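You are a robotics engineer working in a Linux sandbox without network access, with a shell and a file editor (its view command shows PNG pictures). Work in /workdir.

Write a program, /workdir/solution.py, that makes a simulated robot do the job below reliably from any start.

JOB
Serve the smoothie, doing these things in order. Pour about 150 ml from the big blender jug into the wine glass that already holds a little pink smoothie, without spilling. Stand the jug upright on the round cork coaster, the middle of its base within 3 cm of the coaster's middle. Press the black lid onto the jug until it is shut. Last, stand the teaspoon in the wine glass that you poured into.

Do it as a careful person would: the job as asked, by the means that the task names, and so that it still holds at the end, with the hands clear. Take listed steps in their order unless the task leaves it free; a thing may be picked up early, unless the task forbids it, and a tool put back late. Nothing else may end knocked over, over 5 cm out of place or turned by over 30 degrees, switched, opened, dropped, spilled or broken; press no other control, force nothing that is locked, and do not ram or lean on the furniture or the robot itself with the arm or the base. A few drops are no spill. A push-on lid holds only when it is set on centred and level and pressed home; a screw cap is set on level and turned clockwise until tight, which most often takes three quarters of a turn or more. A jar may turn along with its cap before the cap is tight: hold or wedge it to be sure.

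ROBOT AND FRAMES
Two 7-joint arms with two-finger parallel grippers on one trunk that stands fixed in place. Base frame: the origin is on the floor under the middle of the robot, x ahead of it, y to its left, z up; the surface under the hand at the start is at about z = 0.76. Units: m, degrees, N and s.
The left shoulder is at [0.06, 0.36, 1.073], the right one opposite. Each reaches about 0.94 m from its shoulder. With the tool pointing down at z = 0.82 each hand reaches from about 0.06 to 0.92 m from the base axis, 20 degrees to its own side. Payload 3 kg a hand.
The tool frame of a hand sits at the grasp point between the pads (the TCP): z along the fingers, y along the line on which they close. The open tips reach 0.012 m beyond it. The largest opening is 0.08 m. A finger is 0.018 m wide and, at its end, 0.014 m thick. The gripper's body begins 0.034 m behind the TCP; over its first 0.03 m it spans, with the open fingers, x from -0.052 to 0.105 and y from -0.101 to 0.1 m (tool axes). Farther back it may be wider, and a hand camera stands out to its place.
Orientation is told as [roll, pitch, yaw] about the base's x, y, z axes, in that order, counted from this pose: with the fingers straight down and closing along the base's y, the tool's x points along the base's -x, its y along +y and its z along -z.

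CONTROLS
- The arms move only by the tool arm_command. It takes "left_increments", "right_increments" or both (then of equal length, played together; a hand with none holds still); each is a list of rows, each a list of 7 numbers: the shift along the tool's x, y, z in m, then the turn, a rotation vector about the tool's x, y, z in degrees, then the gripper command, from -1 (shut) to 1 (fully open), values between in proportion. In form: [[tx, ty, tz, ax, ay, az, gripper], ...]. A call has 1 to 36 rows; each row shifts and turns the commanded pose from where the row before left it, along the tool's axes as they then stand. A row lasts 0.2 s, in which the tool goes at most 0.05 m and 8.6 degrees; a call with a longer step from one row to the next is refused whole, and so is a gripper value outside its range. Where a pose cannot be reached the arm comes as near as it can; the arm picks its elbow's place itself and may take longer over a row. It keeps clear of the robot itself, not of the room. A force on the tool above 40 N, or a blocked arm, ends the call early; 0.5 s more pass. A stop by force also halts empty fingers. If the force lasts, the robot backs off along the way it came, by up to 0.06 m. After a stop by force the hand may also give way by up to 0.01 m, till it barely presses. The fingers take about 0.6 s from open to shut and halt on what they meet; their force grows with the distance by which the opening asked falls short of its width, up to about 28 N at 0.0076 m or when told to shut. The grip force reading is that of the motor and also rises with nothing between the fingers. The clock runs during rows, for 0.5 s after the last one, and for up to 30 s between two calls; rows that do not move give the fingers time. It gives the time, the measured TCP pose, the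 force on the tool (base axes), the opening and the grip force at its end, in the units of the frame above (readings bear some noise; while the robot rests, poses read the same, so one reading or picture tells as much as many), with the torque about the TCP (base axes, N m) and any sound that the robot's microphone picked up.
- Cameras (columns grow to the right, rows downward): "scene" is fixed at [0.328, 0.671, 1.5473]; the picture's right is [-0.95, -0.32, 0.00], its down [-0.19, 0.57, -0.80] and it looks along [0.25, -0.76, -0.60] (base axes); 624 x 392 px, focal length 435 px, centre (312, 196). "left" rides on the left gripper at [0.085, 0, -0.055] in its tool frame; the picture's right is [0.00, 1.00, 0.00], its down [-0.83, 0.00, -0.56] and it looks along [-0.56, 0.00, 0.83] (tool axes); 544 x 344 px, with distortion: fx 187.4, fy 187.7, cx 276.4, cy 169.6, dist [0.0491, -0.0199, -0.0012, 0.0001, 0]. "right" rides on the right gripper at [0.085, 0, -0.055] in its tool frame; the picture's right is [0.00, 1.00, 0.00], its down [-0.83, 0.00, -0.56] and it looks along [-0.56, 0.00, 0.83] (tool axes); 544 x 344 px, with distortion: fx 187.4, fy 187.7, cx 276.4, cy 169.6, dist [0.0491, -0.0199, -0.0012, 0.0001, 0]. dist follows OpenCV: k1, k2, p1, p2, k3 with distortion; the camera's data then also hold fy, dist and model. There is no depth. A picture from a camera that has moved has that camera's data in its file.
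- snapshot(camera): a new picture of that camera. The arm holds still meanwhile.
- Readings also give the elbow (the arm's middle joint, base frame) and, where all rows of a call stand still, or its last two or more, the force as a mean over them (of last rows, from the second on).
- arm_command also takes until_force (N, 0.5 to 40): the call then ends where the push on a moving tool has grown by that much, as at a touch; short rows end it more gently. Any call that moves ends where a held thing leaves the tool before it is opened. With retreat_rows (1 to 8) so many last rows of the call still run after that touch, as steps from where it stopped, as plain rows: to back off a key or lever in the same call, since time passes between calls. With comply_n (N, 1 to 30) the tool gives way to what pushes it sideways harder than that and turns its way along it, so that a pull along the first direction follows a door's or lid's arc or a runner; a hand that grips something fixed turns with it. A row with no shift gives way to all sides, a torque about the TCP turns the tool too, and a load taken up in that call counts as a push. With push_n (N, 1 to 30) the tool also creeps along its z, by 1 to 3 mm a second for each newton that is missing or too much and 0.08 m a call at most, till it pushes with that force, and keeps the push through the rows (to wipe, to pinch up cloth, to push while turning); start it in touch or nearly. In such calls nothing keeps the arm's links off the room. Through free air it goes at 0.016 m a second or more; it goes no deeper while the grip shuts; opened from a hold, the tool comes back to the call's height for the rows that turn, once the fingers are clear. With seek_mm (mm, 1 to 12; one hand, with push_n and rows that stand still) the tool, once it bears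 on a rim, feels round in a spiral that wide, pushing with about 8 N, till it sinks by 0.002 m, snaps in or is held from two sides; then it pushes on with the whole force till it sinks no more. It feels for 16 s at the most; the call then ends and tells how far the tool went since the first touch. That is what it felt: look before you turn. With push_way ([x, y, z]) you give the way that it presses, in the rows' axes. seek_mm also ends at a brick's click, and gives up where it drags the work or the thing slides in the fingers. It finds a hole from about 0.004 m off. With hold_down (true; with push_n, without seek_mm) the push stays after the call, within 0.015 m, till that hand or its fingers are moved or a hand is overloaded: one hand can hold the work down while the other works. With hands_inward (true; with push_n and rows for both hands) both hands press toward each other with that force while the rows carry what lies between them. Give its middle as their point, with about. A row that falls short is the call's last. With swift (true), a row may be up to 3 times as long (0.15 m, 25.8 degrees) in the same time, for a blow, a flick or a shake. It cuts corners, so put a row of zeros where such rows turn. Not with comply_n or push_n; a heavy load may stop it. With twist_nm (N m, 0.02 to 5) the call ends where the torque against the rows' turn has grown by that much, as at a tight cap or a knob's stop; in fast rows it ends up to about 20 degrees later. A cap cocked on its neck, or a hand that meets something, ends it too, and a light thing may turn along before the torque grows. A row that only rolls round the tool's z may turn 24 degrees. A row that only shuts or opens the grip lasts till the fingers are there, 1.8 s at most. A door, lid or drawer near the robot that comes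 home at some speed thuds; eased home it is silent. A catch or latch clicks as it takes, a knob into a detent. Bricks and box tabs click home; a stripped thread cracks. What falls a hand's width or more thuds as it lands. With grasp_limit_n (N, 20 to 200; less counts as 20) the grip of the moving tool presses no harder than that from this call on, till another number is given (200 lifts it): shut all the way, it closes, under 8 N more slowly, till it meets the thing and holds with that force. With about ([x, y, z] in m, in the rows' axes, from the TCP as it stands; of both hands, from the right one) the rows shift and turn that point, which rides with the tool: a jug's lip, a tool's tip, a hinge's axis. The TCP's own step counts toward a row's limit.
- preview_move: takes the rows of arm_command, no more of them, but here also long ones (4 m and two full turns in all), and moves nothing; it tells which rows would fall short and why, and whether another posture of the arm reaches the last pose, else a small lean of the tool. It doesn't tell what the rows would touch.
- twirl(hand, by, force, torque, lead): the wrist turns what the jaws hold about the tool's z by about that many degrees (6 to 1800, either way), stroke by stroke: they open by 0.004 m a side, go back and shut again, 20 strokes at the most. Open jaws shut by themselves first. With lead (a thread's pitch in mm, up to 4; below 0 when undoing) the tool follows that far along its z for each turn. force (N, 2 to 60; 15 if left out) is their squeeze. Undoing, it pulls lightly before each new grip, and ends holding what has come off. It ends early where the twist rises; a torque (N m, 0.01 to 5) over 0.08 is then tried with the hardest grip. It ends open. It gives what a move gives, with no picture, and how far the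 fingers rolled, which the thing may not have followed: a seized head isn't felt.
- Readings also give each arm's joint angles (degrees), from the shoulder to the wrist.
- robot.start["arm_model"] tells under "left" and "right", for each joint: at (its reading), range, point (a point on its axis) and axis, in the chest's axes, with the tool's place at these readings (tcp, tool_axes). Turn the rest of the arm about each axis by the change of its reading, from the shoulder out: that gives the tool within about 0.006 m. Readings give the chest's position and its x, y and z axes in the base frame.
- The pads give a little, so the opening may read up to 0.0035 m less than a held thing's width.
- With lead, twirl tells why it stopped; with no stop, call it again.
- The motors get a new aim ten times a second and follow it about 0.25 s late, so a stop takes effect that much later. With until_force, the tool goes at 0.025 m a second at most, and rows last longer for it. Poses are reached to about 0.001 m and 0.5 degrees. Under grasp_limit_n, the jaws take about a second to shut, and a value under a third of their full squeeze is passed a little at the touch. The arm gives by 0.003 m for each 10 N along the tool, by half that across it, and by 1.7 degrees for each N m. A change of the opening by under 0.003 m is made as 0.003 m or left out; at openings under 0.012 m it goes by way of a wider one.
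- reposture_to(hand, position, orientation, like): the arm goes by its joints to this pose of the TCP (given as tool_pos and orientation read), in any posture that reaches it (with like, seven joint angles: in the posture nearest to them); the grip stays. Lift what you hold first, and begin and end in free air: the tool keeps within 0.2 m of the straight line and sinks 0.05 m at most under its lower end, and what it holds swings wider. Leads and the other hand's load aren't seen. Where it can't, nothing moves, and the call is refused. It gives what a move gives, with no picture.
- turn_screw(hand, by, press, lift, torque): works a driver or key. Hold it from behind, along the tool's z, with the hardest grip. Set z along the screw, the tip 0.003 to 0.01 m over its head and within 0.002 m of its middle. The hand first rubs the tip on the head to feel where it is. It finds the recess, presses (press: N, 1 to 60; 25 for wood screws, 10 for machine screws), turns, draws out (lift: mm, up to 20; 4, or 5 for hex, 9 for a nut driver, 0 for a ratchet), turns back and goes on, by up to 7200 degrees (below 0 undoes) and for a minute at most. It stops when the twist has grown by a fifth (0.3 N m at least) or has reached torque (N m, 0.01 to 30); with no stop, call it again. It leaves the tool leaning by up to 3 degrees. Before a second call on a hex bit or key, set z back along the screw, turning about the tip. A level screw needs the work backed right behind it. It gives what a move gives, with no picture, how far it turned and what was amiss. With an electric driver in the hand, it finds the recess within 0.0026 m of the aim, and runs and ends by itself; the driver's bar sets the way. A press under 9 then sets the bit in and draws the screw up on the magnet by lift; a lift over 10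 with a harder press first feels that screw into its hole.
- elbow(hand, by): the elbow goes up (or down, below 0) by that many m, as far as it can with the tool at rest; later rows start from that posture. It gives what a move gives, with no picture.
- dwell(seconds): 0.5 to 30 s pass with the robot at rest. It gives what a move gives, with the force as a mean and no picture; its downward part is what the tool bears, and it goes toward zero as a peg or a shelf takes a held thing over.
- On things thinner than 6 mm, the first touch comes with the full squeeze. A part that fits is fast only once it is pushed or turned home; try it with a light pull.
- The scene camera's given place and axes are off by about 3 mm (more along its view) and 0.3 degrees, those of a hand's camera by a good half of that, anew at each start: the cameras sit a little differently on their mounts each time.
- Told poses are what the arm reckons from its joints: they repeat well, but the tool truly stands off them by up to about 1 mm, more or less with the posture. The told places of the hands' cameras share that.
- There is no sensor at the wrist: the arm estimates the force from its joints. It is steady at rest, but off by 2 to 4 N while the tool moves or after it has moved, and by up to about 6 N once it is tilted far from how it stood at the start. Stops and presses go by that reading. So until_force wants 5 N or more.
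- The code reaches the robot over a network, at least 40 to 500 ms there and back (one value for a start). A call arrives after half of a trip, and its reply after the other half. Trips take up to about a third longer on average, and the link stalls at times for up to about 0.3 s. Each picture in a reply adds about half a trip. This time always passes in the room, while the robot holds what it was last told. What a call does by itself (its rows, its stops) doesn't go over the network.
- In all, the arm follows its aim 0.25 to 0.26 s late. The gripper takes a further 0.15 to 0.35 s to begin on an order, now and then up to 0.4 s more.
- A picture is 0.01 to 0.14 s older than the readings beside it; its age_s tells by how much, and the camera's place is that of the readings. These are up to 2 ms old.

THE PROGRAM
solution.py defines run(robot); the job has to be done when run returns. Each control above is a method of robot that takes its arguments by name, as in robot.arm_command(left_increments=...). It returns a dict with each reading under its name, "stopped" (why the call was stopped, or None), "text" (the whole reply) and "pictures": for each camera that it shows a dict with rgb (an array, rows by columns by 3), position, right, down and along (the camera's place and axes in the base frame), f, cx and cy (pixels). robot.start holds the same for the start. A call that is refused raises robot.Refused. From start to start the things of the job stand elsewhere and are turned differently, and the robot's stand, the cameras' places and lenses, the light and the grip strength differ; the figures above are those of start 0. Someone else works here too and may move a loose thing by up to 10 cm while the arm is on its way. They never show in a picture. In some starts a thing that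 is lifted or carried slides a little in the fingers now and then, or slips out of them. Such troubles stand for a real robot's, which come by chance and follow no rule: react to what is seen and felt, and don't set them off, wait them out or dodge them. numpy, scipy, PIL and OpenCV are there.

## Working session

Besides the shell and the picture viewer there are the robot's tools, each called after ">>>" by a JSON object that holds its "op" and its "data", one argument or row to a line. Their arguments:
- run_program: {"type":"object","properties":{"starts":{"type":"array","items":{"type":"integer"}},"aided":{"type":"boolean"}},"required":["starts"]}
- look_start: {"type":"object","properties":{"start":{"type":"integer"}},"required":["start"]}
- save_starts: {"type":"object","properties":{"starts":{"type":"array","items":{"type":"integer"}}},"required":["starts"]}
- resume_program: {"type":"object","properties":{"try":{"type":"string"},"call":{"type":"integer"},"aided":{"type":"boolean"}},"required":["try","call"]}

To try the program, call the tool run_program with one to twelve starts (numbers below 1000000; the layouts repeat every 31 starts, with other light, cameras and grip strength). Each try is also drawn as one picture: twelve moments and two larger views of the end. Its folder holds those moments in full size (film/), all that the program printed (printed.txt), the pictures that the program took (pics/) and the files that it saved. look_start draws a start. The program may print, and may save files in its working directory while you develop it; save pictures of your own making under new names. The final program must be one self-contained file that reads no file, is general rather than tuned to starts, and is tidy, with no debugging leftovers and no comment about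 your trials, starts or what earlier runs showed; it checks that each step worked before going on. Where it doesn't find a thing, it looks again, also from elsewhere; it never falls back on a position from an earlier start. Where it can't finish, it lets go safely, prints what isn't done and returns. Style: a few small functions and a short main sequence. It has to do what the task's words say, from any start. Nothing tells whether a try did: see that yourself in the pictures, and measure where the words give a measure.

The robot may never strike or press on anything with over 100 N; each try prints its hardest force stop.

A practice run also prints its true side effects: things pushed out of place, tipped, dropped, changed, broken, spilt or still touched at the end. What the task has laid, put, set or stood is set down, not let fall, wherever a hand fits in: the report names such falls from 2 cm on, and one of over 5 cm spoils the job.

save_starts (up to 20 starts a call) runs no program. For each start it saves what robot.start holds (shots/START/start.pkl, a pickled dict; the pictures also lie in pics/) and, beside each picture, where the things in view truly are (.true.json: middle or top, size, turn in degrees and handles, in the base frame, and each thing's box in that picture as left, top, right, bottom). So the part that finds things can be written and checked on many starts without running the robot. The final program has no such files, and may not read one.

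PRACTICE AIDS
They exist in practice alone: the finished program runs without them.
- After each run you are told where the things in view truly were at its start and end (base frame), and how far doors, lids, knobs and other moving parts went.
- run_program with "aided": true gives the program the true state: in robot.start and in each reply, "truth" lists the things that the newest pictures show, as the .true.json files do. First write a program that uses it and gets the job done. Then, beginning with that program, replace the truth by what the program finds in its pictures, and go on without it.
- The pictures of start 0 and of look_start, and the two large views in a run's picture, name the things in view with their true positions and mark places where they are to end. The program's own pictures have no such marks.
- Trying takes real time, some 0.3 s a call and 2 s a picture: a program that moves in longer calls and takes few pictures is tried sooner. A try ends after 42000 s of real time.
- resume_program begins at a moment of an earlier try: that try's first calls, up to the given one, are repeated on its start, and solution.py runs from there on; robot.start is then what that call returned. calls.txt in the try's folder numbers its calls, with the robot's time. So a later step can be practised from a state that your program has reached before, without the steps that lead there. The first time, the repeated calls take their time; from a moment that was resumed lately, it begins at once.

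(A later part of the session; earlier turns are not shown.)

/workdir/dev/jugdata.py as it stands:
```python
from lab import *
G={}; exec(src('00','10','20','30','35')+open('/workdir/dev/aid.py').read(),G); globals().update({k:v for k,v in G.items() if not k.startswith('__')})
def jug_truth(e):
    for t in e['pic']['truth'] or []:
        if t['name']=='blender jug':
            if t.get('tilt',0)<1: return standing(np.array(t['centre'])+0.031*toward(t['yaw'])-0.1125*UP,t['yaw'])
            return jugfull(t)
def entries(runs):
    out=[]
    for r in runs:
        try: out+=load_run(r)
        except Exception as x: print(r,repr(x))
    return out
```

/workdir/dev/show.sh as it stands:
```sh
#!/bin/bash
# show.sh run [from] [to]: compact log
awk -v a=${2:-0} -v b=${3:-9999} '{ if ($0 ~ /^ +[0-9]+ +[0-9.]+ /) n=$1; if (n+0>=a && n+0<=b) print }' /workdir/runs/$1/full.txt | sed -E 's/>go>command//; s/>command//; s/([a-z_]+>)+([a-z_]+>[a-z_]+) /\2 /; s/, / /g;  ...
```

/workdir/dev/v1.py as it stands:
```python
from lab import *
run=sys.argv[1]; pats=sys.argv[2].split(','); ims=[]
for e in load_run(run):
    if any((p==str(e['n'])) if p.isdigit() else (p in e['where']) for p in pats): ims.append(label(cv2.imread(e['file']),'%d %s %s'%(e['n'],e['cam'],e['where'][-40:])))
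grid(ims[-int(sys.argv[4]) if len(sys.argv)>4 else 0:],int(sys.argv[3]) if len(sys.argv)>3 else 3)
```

>>> {"op": "run_program", "data": {
  "starts": [52,65,70,72,77,92],
  "aided": true
}}

```text
start 52: the program ran to its end; ended at 494 s after 256 calls; force stops 0; side effects: none; picture: runs/042_start52/film.png
truly, at the start (base frame, m): blender jug middle [0.62, -0.081, 0.873], turned 90.0 degrees; wine glass middle [0.919, 0.254, 0.86], turned 26.0 degrees; coaster middle [0.646, 0.132, 0.763], turned 166.0 degrees; teaspoon middle [0.559, -0.289, 0.767], turned 69.0 degrees; wine glass middle [0.725, -0.245, 0.86], turned -90.0 degrees
truly, at the end (base frame, m): blender jug middle [0.622, 0.146, 0.879], turned -31.0 degrees; wine glass middle [0.919, 0.254, 0.86], turned 26.0 degrees; coaster middle [0.647, 0.131, 0.763], turned 167.0 degrees; teaspoon middle [0.905, 0.257, 0.923], turned -11.0 degrees
truly, parts that move: blender speed dial turns from 0 (shut) to 90 (open) degrees: 0 at the start, 0 to 0 on the way, 0 at the end; blender pulse button slides from 0 (shut) to 3 (open) mm: -0 at the start, -0 to -0 on the way, -0 at the end
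PLACE [ 0.48 -0.02  0.76] 0.0 0.029 0.0
POUR tilt 60.4 missing 150 miss [0. 0. 1.]
POUR tilt 64.2 missing 122 miss [ 0.  0. -5.]
POUR tilt 67.9 missing 55 miss [ 0.  2. -6.]
POUR tilt 70.0 missing 27 miss [-1. -0. -3.]
POUR tilt 71.9 missing 1 miss [ 0. -1. -1.]
JUG OFF COASTER [0.0026 0.0006 0.    ]
LID hold [-0.0018 -0.0002  0.0364]
LID sunk 0.0103 [ 0.0017 -0.0008 -0.0113] snap
SPOON skew 9 True [array([ 0.717, -0.343,  0.76 ]), array([ 0.725, -0.243,  0.76 ])]
Trouble: the right hand's fingers did not shut on what they should.
SPOON skew 6 True []
REFUSED 238 reposture_to it found no way there; nothing moved 
REFUSED 239 reposture_to it found no way there; nothing moved 
REFUSED 241 reposture_to it found no way there; nothing moved 
The smoothie is served.

start 65: the program ran to its end; ended at 375 s after 163 calls; force stops 0; side effects: jug tipped; jug on the floor; spilled 306 ml or g; something was spilt; picture: runs/042_start65/film.png
truly, at the start (base frame, m): blender jug middle [0.616, 0.0, 0.873], turned 90.0 degrees; wine glass middle [0.851, 0.148, 0.86], turned 106.0 degrees; coaster middle [0.458, -0.027, 0.763], turned -82.0 degrees; teaspoon middle [0.453, -0.242, 0.767], turned 81.0 degrees; wine glass middle [0.725, -0.245, 0.86], turned -90.0 degrees; tall glass middle [0.72, -0.345, 0.835], turned -90.0 degrees
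truly, at the end (base frame, m): blender jug middle [-0.3, 0.768, 0.049], turned -90.0 degrees; wine glass middle [0.851, 0.148, 0.86], turned 106.0 degrees; coaster middle [0.458, -0.027, 0.763], turned -82.0 degrees; teaspoon middle [0.453, -0.242, 0.767], turned 81.0 degrees
truly, parts that move: blender speed dial turns from 0 (shut) to 90 (open) degrees: 0 at the start, 0 to 0 on the way, 0 at the end
PLACE [0.48 0.18 0.76] 0.5 0.019 0.012
POUR tilt 59.4 missing 150 miss [-1. -0. -2.]
Trouble: the pouring hand was stopped in row 19 (left hand): the held thing left the tool; the commanded pose is now the measured one.
Trouble: the right hand can't reach where it should.
Trouble: the jug was not found.
Trouble: the jug was not found.
Not done: pouring 150 ml into the glass; standing the jug on the coaster; pressing the lid on; standing the spoon in the glass.

start 70: the program ran to its end; ended at 437 s after 253 calls; force stops 0; side effects: wine glass tipped; jug tipped; spilled 371 ml or g; wine glass was pushed out of place; something was spilt; picture: runs/042_start70/film.png
truly, at the start (base frame, m): blender jug middle [0.591, -0.114, 0.873], turned 90.0 degrees; wine glass middle [0.681, 0.086, 0.86], turned 106.0 degrees; coaster middle [0.476, 0.061, 0.763], turned 4.0 degrees; teaspoon middle [0.44, -0.14, 0.767], turned 54.0 degrees; wine glass middle [0.725, -0.295, 0.86], turned -90.0 degrees
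truly, at the end (base frame, m): blender jug middle [0.735, 0.122, 0.824], turned -137.0 degrees; wine glass middle [0.882, 0.007, 0.798], turned 19.0 degrees; coaster middle [0.476, 0.061, 0.763], turned 4.0 degrees; teaspoon middle [0.44, -0.14, 0.767], turned 54.0 degrees
Trouble: the glass was not found.
Trouble: the glass was not found.
PLACE [0.6  0.   0.76] 0.0 0.025 -0.022
POUR tilt 55.9 missing 150 miss [10. -2.  5.]
POUR tilt 55.3 missing 151 miss [ 19.  27. -10.]
POUR tilt 54.6 missing 150 miss [-0.  1. -1.]
POUR tilt 57.1 missing 150 miss [-2.  2. -6.]
POUR tilt 58.8 missing 151 miss [-2.  5. -8.]
POUR tilt 60.8 missing 134 miss [-3.  3. -8.]
POUR tilt 61.1 missing 118 miss [ -8.   7. -11.]
POUR tilt 62.2 missing 94 miss [-7.  9. -9.]
POUR tilt 61.0 missing 87 miss [-12.   9. -13.]
POUR tilt 61.8 missing 86 miss [0. 3. 1.]
POUR tilt 59.5 missing 86 miss [ -7.  11. -10.]
POUR tilt 58.8 missing 91 miss [ -6.  11. -11.]
POUR tilt 60.6 missing 91 miss [ -4.   9. -10.]
POUR tilt 62.0 missing 88 miss [-3.  6. -9.]
POUR tilt 69.5 missing 89 miss [ -3.  12. -14.]
Trouble: the left hand can't reach where it should.
Trouble: the jug was not found.
Not done: pouring 150 ml into the glass; standing the jug on the coaster; pressing the lid on; standing the spoon in the glass.

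start 72: the program ran to its end; ended at 464 s after 255 calls; force stops 0; side effects: none; picture: runs/042_start72/film.png
truly, at the start (base frame, m): blender jug middle [0.55, -0.238, 0.873], turned 90.0 degrees; wine glass middle [0.779, -0.006, 0.86], turned -31.0 degrees; coaster middle [0.493, 0.086, 0.763], turned -75.0 degrees; teaspoon middle [0.598, -0.429, 0.767], turned -83.0 degrees; wine glass middle [0.725, -0.295, 0.86], turned -90.0 degrees
truly, at the end (base frame, m): blender jug middle [0.465, 0.1, 0.879], turned -25.0 degrees; wine glass middle [0.779, -0.006, 0.86], turned -31.0 degrees; coaster middle [0.494, 0.086, 0.763], turned -75.0 degrees; teaspoon middle [0.772, 0.005, 0.922], turned -43.0 degrees; paper straw middle [0.795, 0.385, 0.868], turned 145.0 degrees; paper straw middle [0.802, 0.391, 0.868], turned 134.0 degrees; blender lid middle [0.492, 0.079, 1.0], turned -96.0 degrees; paper straw middle [0.822, 0.336, 0.868], turned -84.0 degrees; paper straw middle [0.842, 0.387, 0.868], turned 48.0 degrees; paper straw middle [0.835, 0.34, 0.868], turned -50.0 degrees; paper straw middle [0.848, 0.376, 0.868], turned 15.0 degrees; paper straw middle [0.842, 0.346, 0.868], turned -37.0 degrees; paper straw middle [0.847, 0.354, 0.868], turned -26.0 degrees; paper straw middle [0.85, 0.362, 0.868], turned -14.0 degrees
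truly, parts that move: blender speed dial turns from 0 (shut) to 90 (open) degrees: 0 at the start, 0 to 0 on the way, 0 at the end; blender pulse button slides from 0 (shut) to 3 (open) mm: -0 at the start, -0 to -0 on the way, -0 at the end
PLACE [0.62 0.18 0.76] 0.5 0.026 -0.185
POUR tilt 58.7 missing 150 miss [-0.  3. -3.]
POUR tilt 63.2 missing 150 miss [ 2.  1. -4.]
POUR tilt 65.8 missing 113 miss [-2.  2. -7.]
POUR tilt 70.0 missing 43 miss [-1. -1. -6.]
POUR tilt 71.6 missing 20 miss [-2. -1. -3.]
POUR tilt 73.7 missing 10 miss [ 1.  3. -1.]
JUG OFF COASTER [ 0.0036 -0.0001  0.    ]
LID hold [-0.0018  0.0005  0.0344]
LID sunk 0.0104 [ 0.0013 -0.0007 -0.0126] snap
SPOON skew -43 True [array([ 0.719, -0.395,  0.76 ])]
REFUSED 235 reposture_to it found no way there; nothing moved 
The smoothie is served.

start 77: the program ran to its end; ended at 435 s after 237 calls; force stops 0; side effects: none; picture: runs/042_start77/film.png
truly, at the start (base frame, m): blender jug middle [0.4, -0.192, 0.873], turned 90.0 degrees; wine glass middle [0.741, -0.013, 0.86], turned -57.0 degrees; coaster middle [0.61, 0.057, 0.763], turned 98.0 degrees; teaspoon middle [0.55, -0.383, 0.767], turned -56.0 degrees
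truly, at the end (base frame, m): blender jug middle [0.585, 0.08, 0.879], turned -39.0 degrees; wine glass middle [0.741, -0.013, 0.86], turned -57.0 degrees; coaster middle [0.61, 0.057, 0.763], turned 98.0 degrees; teaspoon middle [0.55, -0.383, 0.767], turned -56.0 degrees
PLACE [0.42 0.   0.76] 0.0 0.031 -0.097
POUR tilt 60.1 missing 150 miss [-2. -2. -0.]
POUR tilt 63.3 missing 116 miss [-0.  2. -6.]
POUR tilt 66.7 missing 40 miss [-2.  1. -6.]
POUR tilt 68.8 missing 16 miss [ 1.  1. -3.]
POUR tilt 69.9 missing 5 miss [ 3.  6. -4.]
JUG OFF COASTER [0.0013 0.0007 0.    ]
LID hold [-0.0029  0.      0.0353]
LID sunk 0.0105 [ 0.0026 -0.0011 -0.0134] snap
Trouble: the glass was not found.
Trouble: the glass was not found.
Trouble: the glass was not found.
Trouble: the glass was not found.
Not done: standing the spoon in the glass.

start 92: the program ran to its end; ended at 308 s after 150 calls; force stops 0; side effects: jug tipped; jug is still touched; picture: runs/042_start92/film.png
truly, at the start (base frame, m): blender jug middle [0.62, -0.081, 0.873], turned 90.0 degrees; wine glass middle [0.709, 0.15, 0.86], turned 176.0 degrees; coaster middle [0.453, -0.013, 0.763], turned 108.0 degrees; teaspoon middle [0.486, -0.227, 0.767], turned 118.0 degrees; wine glass middle [0.725, -0.245, 0.86], turned -90.0 degrees; blender lid middle [0.528, 0.292, 0.782], turned -90.0 degrees; paper straw middle [0.823, 0.386, 0.868], turned -84.0 degrees; paper straw middle [0.795, 0.435, 0.868], turned 145.0 degrees; paper straw middle [0.802, 0.441, 0.868], turned 134.0 degrees; paper straw middle [0.835, 0.389, 0.868], turned -50.0 degrees; paper straw middle [0.842, 0.396, 0.868], turned -37.0 degrees
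truly, at the end (base frame, m): blender jug middle [0.398, 0.447, 1.124], turned 154.0 degrees; wine glass middle [0.709, 0.15, 0.86], turned 176.0 degrees; coaster middle [0.453, -0.013, 0.763], turned 108.0 degrees; teaspoon middle [0.486, -0.227, 0.767], turned 118.0 degrees
truly, parts that move: blender speed dial turns from 0 (shut) to 90 (open) degrees: 0 at the start, 0 to 0 on the way, 0 at the end; blender pulse button slides from 0 (shut) to 3 (open) mm: -0 at the start, -0 to -0 on the way, -0 at the end
Trouble: the glass was not found.
Trouble: the glass was not found.
Trouble: the jug was not found.
Trouble: the jug was not found.
Not done: pouring 150 ml into the glass; standing the jug on the coaster; pressing the lid on; standing the spoon in the glass.
```

```bash
cd /workdir && W=190 dev/show.sh 042_start65 55 125
```

```text
   55 140.1 carry_over>carry l 1 p [0.362 0.1655 1.1406] q [54 10 5 122 -52 138 12] F [2.4 1.1 -15.6] w 0.0403 26.7  
   58 143.8 lower_over>carry l 7 p [0.3579 0.164 1.0053] q [56 27 2 121 -43 130 28] F [1.8 2.9 -15.3] w 0.0403 26.4  
   61 147.1 lower_over>carry l 5 p [0.3637 0.1679 0.9237] q [54 40 0 114 -38 126 34] F [0.8 2.1 -13.5] w 0.0403 27.0  
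   62 148.9 set_down>feel l 9 p [0.3631 0.1679 0.9093] q [54 42 0 113 -38 126 35] F [0.6 3.0 -16.2] w 0.0401 27.5 STOP 5 (left hand): the force on the tool changed by as much 
   63 150.3 let_go>jaws l 1 p [0.3634 0.167 0.9108] q [55 42 0 113 -38 126 34] F [0.1 1.1 -0.6] w 0.06 0.1  
   64 152.8 set_down>let_go l 4 p [0.3692 0.1012 0.8919] q [58 51 1 97 -36 132 32] F [1.6 3.8 0.8] w 0.06 0.1  
   65 153.8 grasp_jug>jaws l 1 p [0.3692 0.1011 0.8919] q [58 51 1 97 -36 132 32] F [1.8 3.8 0.8] w 0.06 0.1  
   66 156.5 come>rise l 8 p [0.3695 0.101 1.1799] q [58 20 4 104 -54 151 8] F [1.3 4.1 1.3] w 0.06 0.2  
   67 158.6 come>swing l 0 p [0.3452 0.0994 1.1796] q [81 6 -13 117 -53 133 -38] F [2.0 4.3 0.5] w 0.06 0.1  
   68 166.7 ease>feel l 36 p [0.3458 0.0989 0.9992] q [79 23 -14 121 -42 116 -23] F [1.1 1.2 1.2] w 0.06 0.1  
   69 171.4 ease>feel l 19 p [0.3466 0.0983 0.9041] q [78 35 -13 118 -38 108 -18] F [1.2 2.0 2.8] w 0.06 0.0  
   70 172.5 grasp_jug>come l 1 p [0.3449 0.0993 0.9053] q [78 35 -13 118 -38 108 -18] F [1.5 1.5 1.4] w 0.06 0.1  
      find_jug fit 0.52  [0.482 0.176 0.76 ] -0
   73 175.2 pick_up_tipped>grasp_jug l 1 p [0.3464 0.1256 0.9043] q [78 31 -13 126 -43 103 -16] F [1.9 -0.1 0.9] w 0.06 0.1  
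   74 178.3 grasp_jug>feel l 11 p [0.3635 0.1734 0.905] q [76 27 -15 133 -47 99 -15] F [2.4 1.4 -0.1] w 0.06 0.0  
   75 180.0 take>jaws l 1 p [0.3642 0.1734 0.9054] q [76 27 -15 133 -47 99 -15] F [4.0 0.5 0.9] w 0.0198 27.4  
   76 185.7 pick_up_tipped>carry l 24 p [0.5547 0.1734 0.9776] q [58 27 -19 111 -52 92 -89] F [3.8 1.0 -0.9] w 0.0196 26.9  
   77 188.7 carry_over>carry l 11 p [0.5536 0.1715 1.2123] q [60 11 -18 101 -60 110 -109] F [0.9 2.4 -16.1] w 0.0194 27.1  
   78 189.8 carry_over>carry l 1 p [0.5535 0.1736 1.2141] q [60 10 -18 101 -60 110 -109] F [1.6 0.3 -15.8] w 0.0194 26.7  
      find_glass fit 0.12 NO [ 0.86  -0.216  0.76 ] 0
   80 194.5 come>swing r 0 p [0.3399 -0.3797 1.3204] q [-4 -44 0 121 0 104 -14] F [-1.2 -1.6 0.4] w 0.0663 0.1  
      find_glass fit 0.14 NO [ 0.863 -0.188  0.76 ] 0
   82 198.6 come>swing r 0 p [0.6204 -0.4198 1.2497] q [-4 1 -2 91 0 88 -76] F [-0.7 0.4 2.9] w 0.0663 0.1  
      find_glass fit 0.87  [0.853 0.149 0.76 ] 0
   84 202.4 come>swing r 0 p [0.3997 -0.4802 1.2196] q [-26 -38 0 133 12 83 -81] F [-0.4 -0.4 1.1] w 0.0663 0.1  
   85 204.8 approach>carry l 7 p [0.6947 0.2327 1.2201] q [48 7 -23 107 -78 71 -122] F [0.3 1.6 -14.3] w 0.0194 27.0  
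   86 208.2 come>swing r 0 p [0.7148 -0.1117 1.1798] q [-16 19 32 92 43 61 -89] F [0.3 -2.2 2.8] w 0.0663 0.0  
   87 211.0 approach>come r 6 p [0.8296 -0.0703 1.0909] q [-3 49 28 58 30 61 -82] F [-1.0 -1.3 2.7] w 0.0663 0.0  
      find_glass fit 0.91  [0.852 0.15  0.76 ] 0
   91 215.6 pour>carry l 4 p [0.6961 0.2332 1.1553] q [53 14 -28 109 -79 72 -111] F [1.6 1.1 -14.1] w 0.0194 27.6  
   94 218.4 pour>carry l 3 p [0.6983 0.2364 1.1152] q [52 15 -28 112 -82 68 -106] F [2.0 0.2 -14.2] w 0.0194 27.0  
      measure_glass fit 0.97  [0.852 0.149 0.76 ] 0
POUR tilt 59.4 missing 150 miss [-1. -0. -2.]
   97 225.5 pour_dashes>dash l 19 p [0.7067 0.2321 1.1191] q [51 17 -27 109 -80 68 -113] F [0.7 1.1 -14.6] w 0.0 19.5 STOP 19 (left hand): the held thing left the tool; the comma 
Trouble: the pouring hand was stopped in row 19 (left hand): the held thing left the tool; the commanded pose is now the measured one.
   98 227.9 let_go>jaws l 1 p [0.7061 0.2324 1.1174] q [51 17 -27 109 -80 69 -113] F [0.3 2.2 -12.8] w 0.0617 5.6  
   99 229.6 recover>let_go l 4 p [0.6645 0.178 1.1345] q [56 14 -24 110 -77 76 -114] F [1.8 1.9 -14.9] w 0.0621 6.3  
  100 230.7 recover>let_go l 1 p [0.6651 0.178 1.1321] q [56 14 -24 110 -77 76 -113] F [0.1 2.0 -14.5] w 0.0619 6.2  
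  101 231.9 come>rise l 2 p [0.6642 0.1782 1.1796] q [56 11 -23 108 -77 78 -118] F [1.4 1.5 -17.0] w 0.0621 6.5  
  102 235.1 come>swing l 0 p [0.3998 0.4805 1.2197] q [-18 -36 -1 131 0 85 -39] F [-0.1 -0.4 1.3] w 0.0597 0.0  HEARD thud thud thud
  103 237.2 let_go>jaws r 1 p [0.8292 -0.0693 1.0904] q [-3 49 28 58 30 61 -82] F [-1.0 -0.9 3.3] w 0.0602 0.0  
  104 238.8 recover>let_go r 4 p [0.8231 -0.1223 1.1345] q [-8 44 28 60 32 66 -83] F [0.8 0.3 3.1] w 0.0602 0.1  
  105 241.0 come>rise r 3 p [0.729 -0.1517 1.1791] q [-20 21 32 89 42 64 -90] F [-0.5 -1.1 2.1] w 0.0602 0.1  
  106 243.6 come>swing r 0 p [0.4003 -0.4796 1.2199] q [-18 -36 -1 131 0 85 -39] F [0.1 0.7 1.7] w 0.0602 0.0  
  107 247.8 come>swing r 0 p [0.3824 0.1754 1.1795] q [62 12 -3 88 0 81 58] F [-1.5 -0.3 2.6] w 0.0602 0.1  
  108 253.5 ease>feel r 24 p [0.3824 0.1757 1.06] q [61 14 -2 102 0 64 59] F [0.6 1.1 2.5] w 0.0602 0.0  
      find_jug fit 0.26 NO [ 0.702 -0.421  0.76 ] -107
  110 256.5 come>rise r 3 p [0.3822 0.175 1.1798] q [60 12 -1 88 0 81 59] F [-3.0 0.1 2.2] w 0.0602 0.1  
  111 259.5 come>swing r 0 p [0.34 -0.3804 1.3203] q [-4 -44 0 121 0 103 -14] F [-1.5 0.8 2.3] w 0.0602 0.1  
      find_jug fit 0.30 NO [ 0.687 -0.487  0.76 ] -215
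  113 263.4 come>swing r 0 p [0.6202 -0.4203 1.2503] q [-4 1 -2 90 0 88 -76] F [-1.0 -0.2 0.6] w 0.0602 0.0  
      find_jug fit 0.27 NO [0.899 0.279 0.76 ] 55
  115 267.2 come>swing r 0 p [0.3002 -0.5007 1.1999] q [-30 -52 0 143 0 88 -70] F [-1.3 0.7 2.1] w 0.0602 0.0  
      find_jug fit 0.41  [ 0.825 -0.198  0.76 ] -163
  117 272.1 come>swing r 0 p [0.7437 -0.2081 1.1801] q [-3 31 25 61 -13 90 -179] F [-0.6 0.7 1.3] w 0.0602 0.0  
  118 275.7 ease>feel r 36 p [0.7935 -0.1966 1.1438] q [7 53 19 27 -15 101 -181] F [-0.4 0.5 0.1] w 0.0602 0.0  
  119 276.8 ease>feel r 8 p [0.794 -0.1963 1.1421] q [7 53 19 27 -15 101 -181] F [-0.3 0.3 0.2] w 0.0602 0.1  
  120 277.9 close_in>come r 6 p [0.7948 -0.1958 1.1403] q [8 55 19 24 -16 102 -182] F [-0.8 -0.8 2.7] w 0.0602 0.0  
  121 279.0 close_in>come r 6 p [0.7955 -0.1962 1.1394] q [8 55 19 24 -16 102 -182] F [-1.6 -1.2 2.5] w 0.0602 0.0  
  122 280.1 close_in>come r 6 p [0.7961 -0.1952 1.1371] q [8 56 19 24 -16 102 -182] F [-1.5 -0.9 2.0] w 0.0602 0.1  
Trouble: the right hand can't reach where it should.
  123 281.3 let_go>jaws r 1 p [0.796 -0.1952 1.1373] q [8 56 19 24 -16 102 -182] F [-1.4 -1.0 2.3] w 0.0602 0.1  
  124 282.3 recover>let_go r 4 p [0.795 -0.1947 1.1401] q [8 54 19 25 -16 101 -181] F [-1.0 -0.7 1.4] w 0.0602 0.1  
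  125 283.5 recover>let_go r 4 p [0.7944 -0.1962 1.1436] q [7 54 19 26 -15 101 -181] F [-0.6 -0.8 1.2] w 0.0602 0.1  
```

```bash
cd /workdir && for s in 70 77 92; do echo == $s; grep -n "find_glass\|Trouble" runs/042_start$s/full.txt | cut -c1-90 | head -24; done; cat dev/v2.py dev/v3.py dev/v5.py dev/g10.py
```

```text
== 70
35:      find_glass fit 0.43 NO [ 0.834 -0.273  0.76 ] 0
37:      find_glass fit 0.33 NO [ 0.839 -0.243  0.76 ] 0
39:      find_glass fit 0.53 NO [0.682 0.085 0.76 ] 0
41:      find_glass fit 0.30 NO [ 0.822 -0.27   0.76 ] 0
43:      find_glass fit 0.27 NO [ 0.859 -0.271  0.76 ] 0
44:Trouble: the glass was not found.
77:      find_glass fit 0.18 NO [ 0.852 -0.262  0.76 ] 0
79:      find_glass fit 0.03 NO [ 0.86  -0.237  0.76 ] 0
81:      find_glass fit 0.63 NO [0.685 0.085 0.76 ] 0
83:      find_glass fit 0.29 NO [ 0.82 -0.27  0.76] 0
85:      find_glass fit 0.28 NO [ 0.86  -0.269  0.76 ] 0
86:Trouble: the glass was not found.
115:      find_glass fit 0.48 NO [ 0.834 -0.273  0.76 ] 0
117:      find_glass fit 0.04 NO [ 0.859 -0.236  0.76 ] 0
119:      find_glass fit 0.65  [0.685 0.085 0.76 ] 0
145:      find_glass fit 0.77  [0.682 0.087 0.76 ] 0
150:      find_glass fit 0.90  [0.682 0.086 0.76 ] 0
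201:Trouble: the left hand can't reach where it should.
221:Trouble: the jug was not found.
== 77
41:      find_glass fit 0.64 NO [ 0.743 -0.013  0.76 ] 0
43:      find_glass fit 0.09 NO [ 0.813 -0.234  0.76 ] 0
45:      find_glass fit 0.96  [ 0.742 -0.011  0.76 ] 0
66:      find_glass fit 0.56 NO [ 0.744 -0.014  0.76 ] 0
68:      find_glass fit 0.11 NO [ 0.813 -0.233  0.76 ] 0
70:      find_glass fit 0.96  [ 0.742 -0.013  0.76 ] 0
75:      find_glass fit 0.90  [ 0.742 -0.012  0.76 ] 0
141:      find_glass fit 0.25 NO [ 0.606 -0.285  0.76 ] 0
143:      find_glass fit 0.24 NO [ 0.611 -0.355  0.76 ] 0
145:      find_glass fit 0.65  [ 0.743 -0.01   0.76 ] 0
169:      find_glass fit 0.23 NO [ 0.606 -0.284  0.76 ] 0
171:      find_glass fit 0.20 NO [ 0.617 -0.356  0.76 ] 0
173:      find_glass fit 0.64 NO [ 0.741 -0.011  0.76 ] 0
175:      find_glass fit 0.23 NO [1.014 0.222 0.76 ] 0
177:      find_glass fit 0.36 NO [ 0.738 -0.013  0.76 ] 0
178:Trouble: the glass was not found.
183:      find_glass fit 0.23 NO [ 0.602 -0.281  0.76 ] 0
185:      find_glass fit 0.22 NO [ 0.613 -0.355  0.76 ] 0
187:      find_glass fit 0.63 NO [ 0.739 -0.012  0.76 ] 0
189:      find_glass fit 0.23 NO [1.024 0.228 0.76 ] 0
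191:      find_glass fit 0.31 NO [ 0.735 -0.014  0.76 ] 0
192:Trouble: the glass was not found.
194:      find_glass fit 0.25 NO [ 0.609 -0.284  0.76 ] 0
196:      find_glass fit 0.14 NO [ 0.594 -0.347  0.76 ] 0
== 92
42:      find_glass fit 0.45 NO [ 0.834 -0.226  0.76 ] 0
44:      find_glass fit 0.22 NO [ 0.861 -0.187  0.76 ] 0
46:      find_glass fit 0.06 NO [ 0.882 -0.203  0.76 ] 0
48:      find_glass fit 0.55 NO [ 0.815 -0.228  0.76 ] 0
50:      find_glass fit 0.16 NO [ 0.871 -0.211  0.76 ] 0
51:Trouble: the glass was not found.
81:      find_glass fit 0.45 NO [ 0.833 -0.228  0.76 ] 0
83:      find_glass fit 0.22 NO [ 0.859 -0.189  0.76 ] 0
85:      find_glass fit 0.44 NO [0.707 0.151 0.76 ] 0
87:      find_glass fit 0.56 NO [ 0.815 -0.228  0.76 ] 0
89:      find_glass fit 0.16 NO [ 0.871 -0.21   0.76 ] 0
90:Trouble: the glass was not found.
110:Trouble: the jug was not found.
138:Trouble: the jug was not found.
from jugdata import *
for e in load_run(sys.argv[1]):
    if int(sys.argv[2])<=e['n']<=int(sys.argv[3]):
        J=jug_truth(e)
        if J is None: continue
        g=J.inverse()@pose_of(G,e['r'],'left')
        print(e['n'],e['cam'],e['where'][-40:],J.at,'h %.1f t %.1f'%(J.heading,J.tilt),'tcp',(g.at*1000).round(1) if np.linalg.norm(g.at)<0.3 else '')
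from jugdata import *
for run in sys.argv[1:]:
  out=[]; last=''
  for e in load_run(run):
    if e['cam']!='left' or e['hold'] is None: continue
    J=jug_truth(e)
    if J is None: continue
    T=pose_of(G,e['r'],'left'); g=J.inverse()@T
    if np.linalg.norm(g.at)>0.25: continue
    bar=(T.inverse()@J).place(handle_line()); k=np.argmin(np.linalg.norm(bar,axis=1)); d=unit(bar[k+1]-bar[k-1]); c=bar[k]-d*bar[k,0]/d[0]
    out.append('%d:t%.0f w%.0f z%.0f h%.0f'%(e['n'],J.tilt,e['r']['left_gripper_width']*1000,c[2]*1000,g.at[2]*1000))
  print(run,' | '.join(out))
from jugdata import *
LIP, TOE = np.array([0.069, 0, 0.225]), np.array([0.047, 0, 0])
for run in sys.argv[1:]:
  L=load_run(run)
  for a,b in zip(L,L[1:]):
    if a['cam']=='left' and b['cam']=='right' and b['n']==a['n']+1 and a['hold'] is not None:
        J=jug_truth(a) or jug_truth(b)
        if J is None: continue
        class A: pass
        arm=A(); arm.pose=pose_of(G,a['r'],'left'); arm.hold=Pose(*a['hold']); prior=arm.pose@arm.hold
        views=[view_of(G,a),view_of(G,b)]
        E,fit=adjust(views,JUG,prior,arm.pose,(0.01,0.003,0.006,10,10,10))
        d=lambda P,p:((P.place(p[None])-J.place(p[None]))[0]@standing(J.at,J.heading).axes*1000).round().astype(int)
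        print(run[:3],a['n'],a['where'].split('>')[-2][:12],'tilt %.1f est %.1f prior %.1f'%(J.tilt,E.tilt,prior.tilt),'toe',d(E,TOE),'lip',d(E,LIP),'prior toe',d(prior,TOE),'fit %.2f'%fit,'true toe',J.place(TOE[None])[0].round(3))
from lab import *
R=pickle.load(open('g9_0.pkl','rb'))+pickle.load(open('g9_1.pkl','rb'))
V=[r for r in R if r[1]>0.9]; f=np.array([r[2] if r[3]<0.02 else 0 for r in V]); print(len(V),np.percentile(f,[2,5,10,25,50]).round(2),(f<0.55).sum())
print('false',np.sort([r[4] for r in R])[::-1][:8].round(2),'wrong wins',[(r[0],round(r[2],2)) for r in R if r[3]>0.02 and r[2]>0.45])
print('err',np.percentile([r[3] for r in V if r[2]>0.55],[50,90,99,100]).round(4))
for r in V:
    if r[2]<0.6 or r[3]>0.02: print(r[0],'fit %.2f err %.3f'%r[2:4],r[5])
```

```bash
cd /workdir/dev && export OMP_NUM_THREADS=1; python3 v3.py 042_start65 042_start70 042_start92 042_start52 042_start72 042_start77; python3 v1.py 042_start65 79,89,90,92,93,95,96 3; for s in 52 65 70 72 77 92; do grep -h "pick_up_tipped>carry_over>carry" ../runs/042_start$s/full.txt | tail -1 | sed 's/.* F / F /'; done
```

```text
042_start65 47:t9 w37 z3 h147 | 50:t3 w38 z3 h147 | 56:t3 w40 z1 h149 | 59:t1 w40 z0 h149 | 89:t61 w19 z-6 h147 | 92:t59 w19 z-6 h147 | 95:t59 w19 z-6 h147
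042_start70 34:t10 w38 z0 h148 | 39:t5 w41 z0 h149 | 53:t1 w41 z-0 h149 | 56:t1 w41 z-0 h149 | 84:t10 w39 z3 h150 | 89:t5 w41 z1 h149 | 103:t2 w41 z0 h149 | 106:t1 w41 z0 h148 | 131:t10 w38 z1 h149 | 135:t2 w40 z1 h149 | 144:t5 w43 z-4 h149 | 148:t4 w43 z-3 h149 | 177:t48 w20 z7 h173 | 181:t60 w20 z6 h175 | 184:t56 w20 z7 h179 | 187:t55 w20 z7 h181 | 190:t55 w20 z5 h182 | 193:t57 w20 z5 h182 | 196:t59 w19 z8 h187 | 199:t61 w20 z8 h187 | 202:t61 w21 z8 h188 | 205:t62 w22 z8 h188 | 208:t61 w24 z6 h189 | 211:t61 w24 z7 h189 | 214:t59 w25 z6 h190 | 217:t59 w26 z6 h191 | 220:t60 w27 z5 h192 | 223:t62 w27 z3 h193 | 226:t68 w27 z4 h193
042_start92 43:t3 w31 z2 h146 | 46:t0 w31 z2 h145 | 60:t1 w31 z2 h145 | 63:t3 w33 z4 h150 | 88:t4 w31 z1 h145 | 93:t11 w38 z1 h150
042_start52 44:t4 w31 z3 h145 | 48:t1 w31 z3 h146 | 57:t1 w31 z2 h146 | 60:t2 w31 z2 h146 | 87:t60 w19 z2 h146 | 90:t60 w19 z2 h145 | 93:t60 w19 z2 h146 | 96:t64 w19 z2 h146 | 99:t68 w19 z3 h145 | 102:t70 w19 z2 h146 | 105:t72 w19 z2 h145 | 112:t55 w19 z3 h146 | 115:t55 w19 z2 h146 | 135:t4 w32 z2 h145 | 138:t1 w32 z1 h145 | 146:t1 w32 z3 h145 | 150:t1 w32 z3 h146
042_start72 40:t4 w32 z3 h143 | 43:t1 w33 z3 h144 | 54:t0 w33 z3 h145 | 57:t0 w33 z3 h145 | 86:t61 w20 z2 h145 | 89:t60 w20 z3 h145 | 92:t59 w19 z2 h144 | 95:t63 w19 z2 h145 | 98:t66 w19 z2 h145 | 101:t70 w19 z2 h146 | 104:t72 w19 z1 h145 | 107:t73 w19 z1 h145 | 113:t55 w19 z3 h148 | 116:t55 w19 z3 h148 | 134:t5 w32 z-0 h143 | 137:t0 w32 z1 h143 | 145:t1 w32 z0 h143 | 149:t0 w32 z1 h143
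042_start77 41:t6 w35 z1 h147 | 45:t1 w36 z1 h147 | 56:t4 w36 z2 h147 | 59:t1 w36 z1 h147 | 86:t61 w19 z-0 h146 | 89:t60 w19 z-0 h146 | 92:t59 w19 z-0 h146 | 95:t63 w19 z-0 h146 | 98:t67 w19 z0 h146 | 101:t69 w19 z-0 h147 | 104:t70 w19 z-0 h146 | 111:t56 w19 z-1 h147 | 114:t55 w19 z-1 h147 | 131:t5 w34 z1 h145 | 134:t1 w34 z0 h145 | 141:t0 w35 z1 h147 | 145:t1 w35 z1 h146
 F [2.5, -0.3, -16.5] w 0.0191 39.1  
 F [1.6, 0.3, -15.8] w 0.0194 26.7  
 F [-2.0, -2.8, -17.8] w 0.0205 22.0  
 F [-0.2, 3.2, -15.0] w 0.0195 33.6  
 F [-2.5, 2.5, -21.5] w 0.0194 26.2  
```

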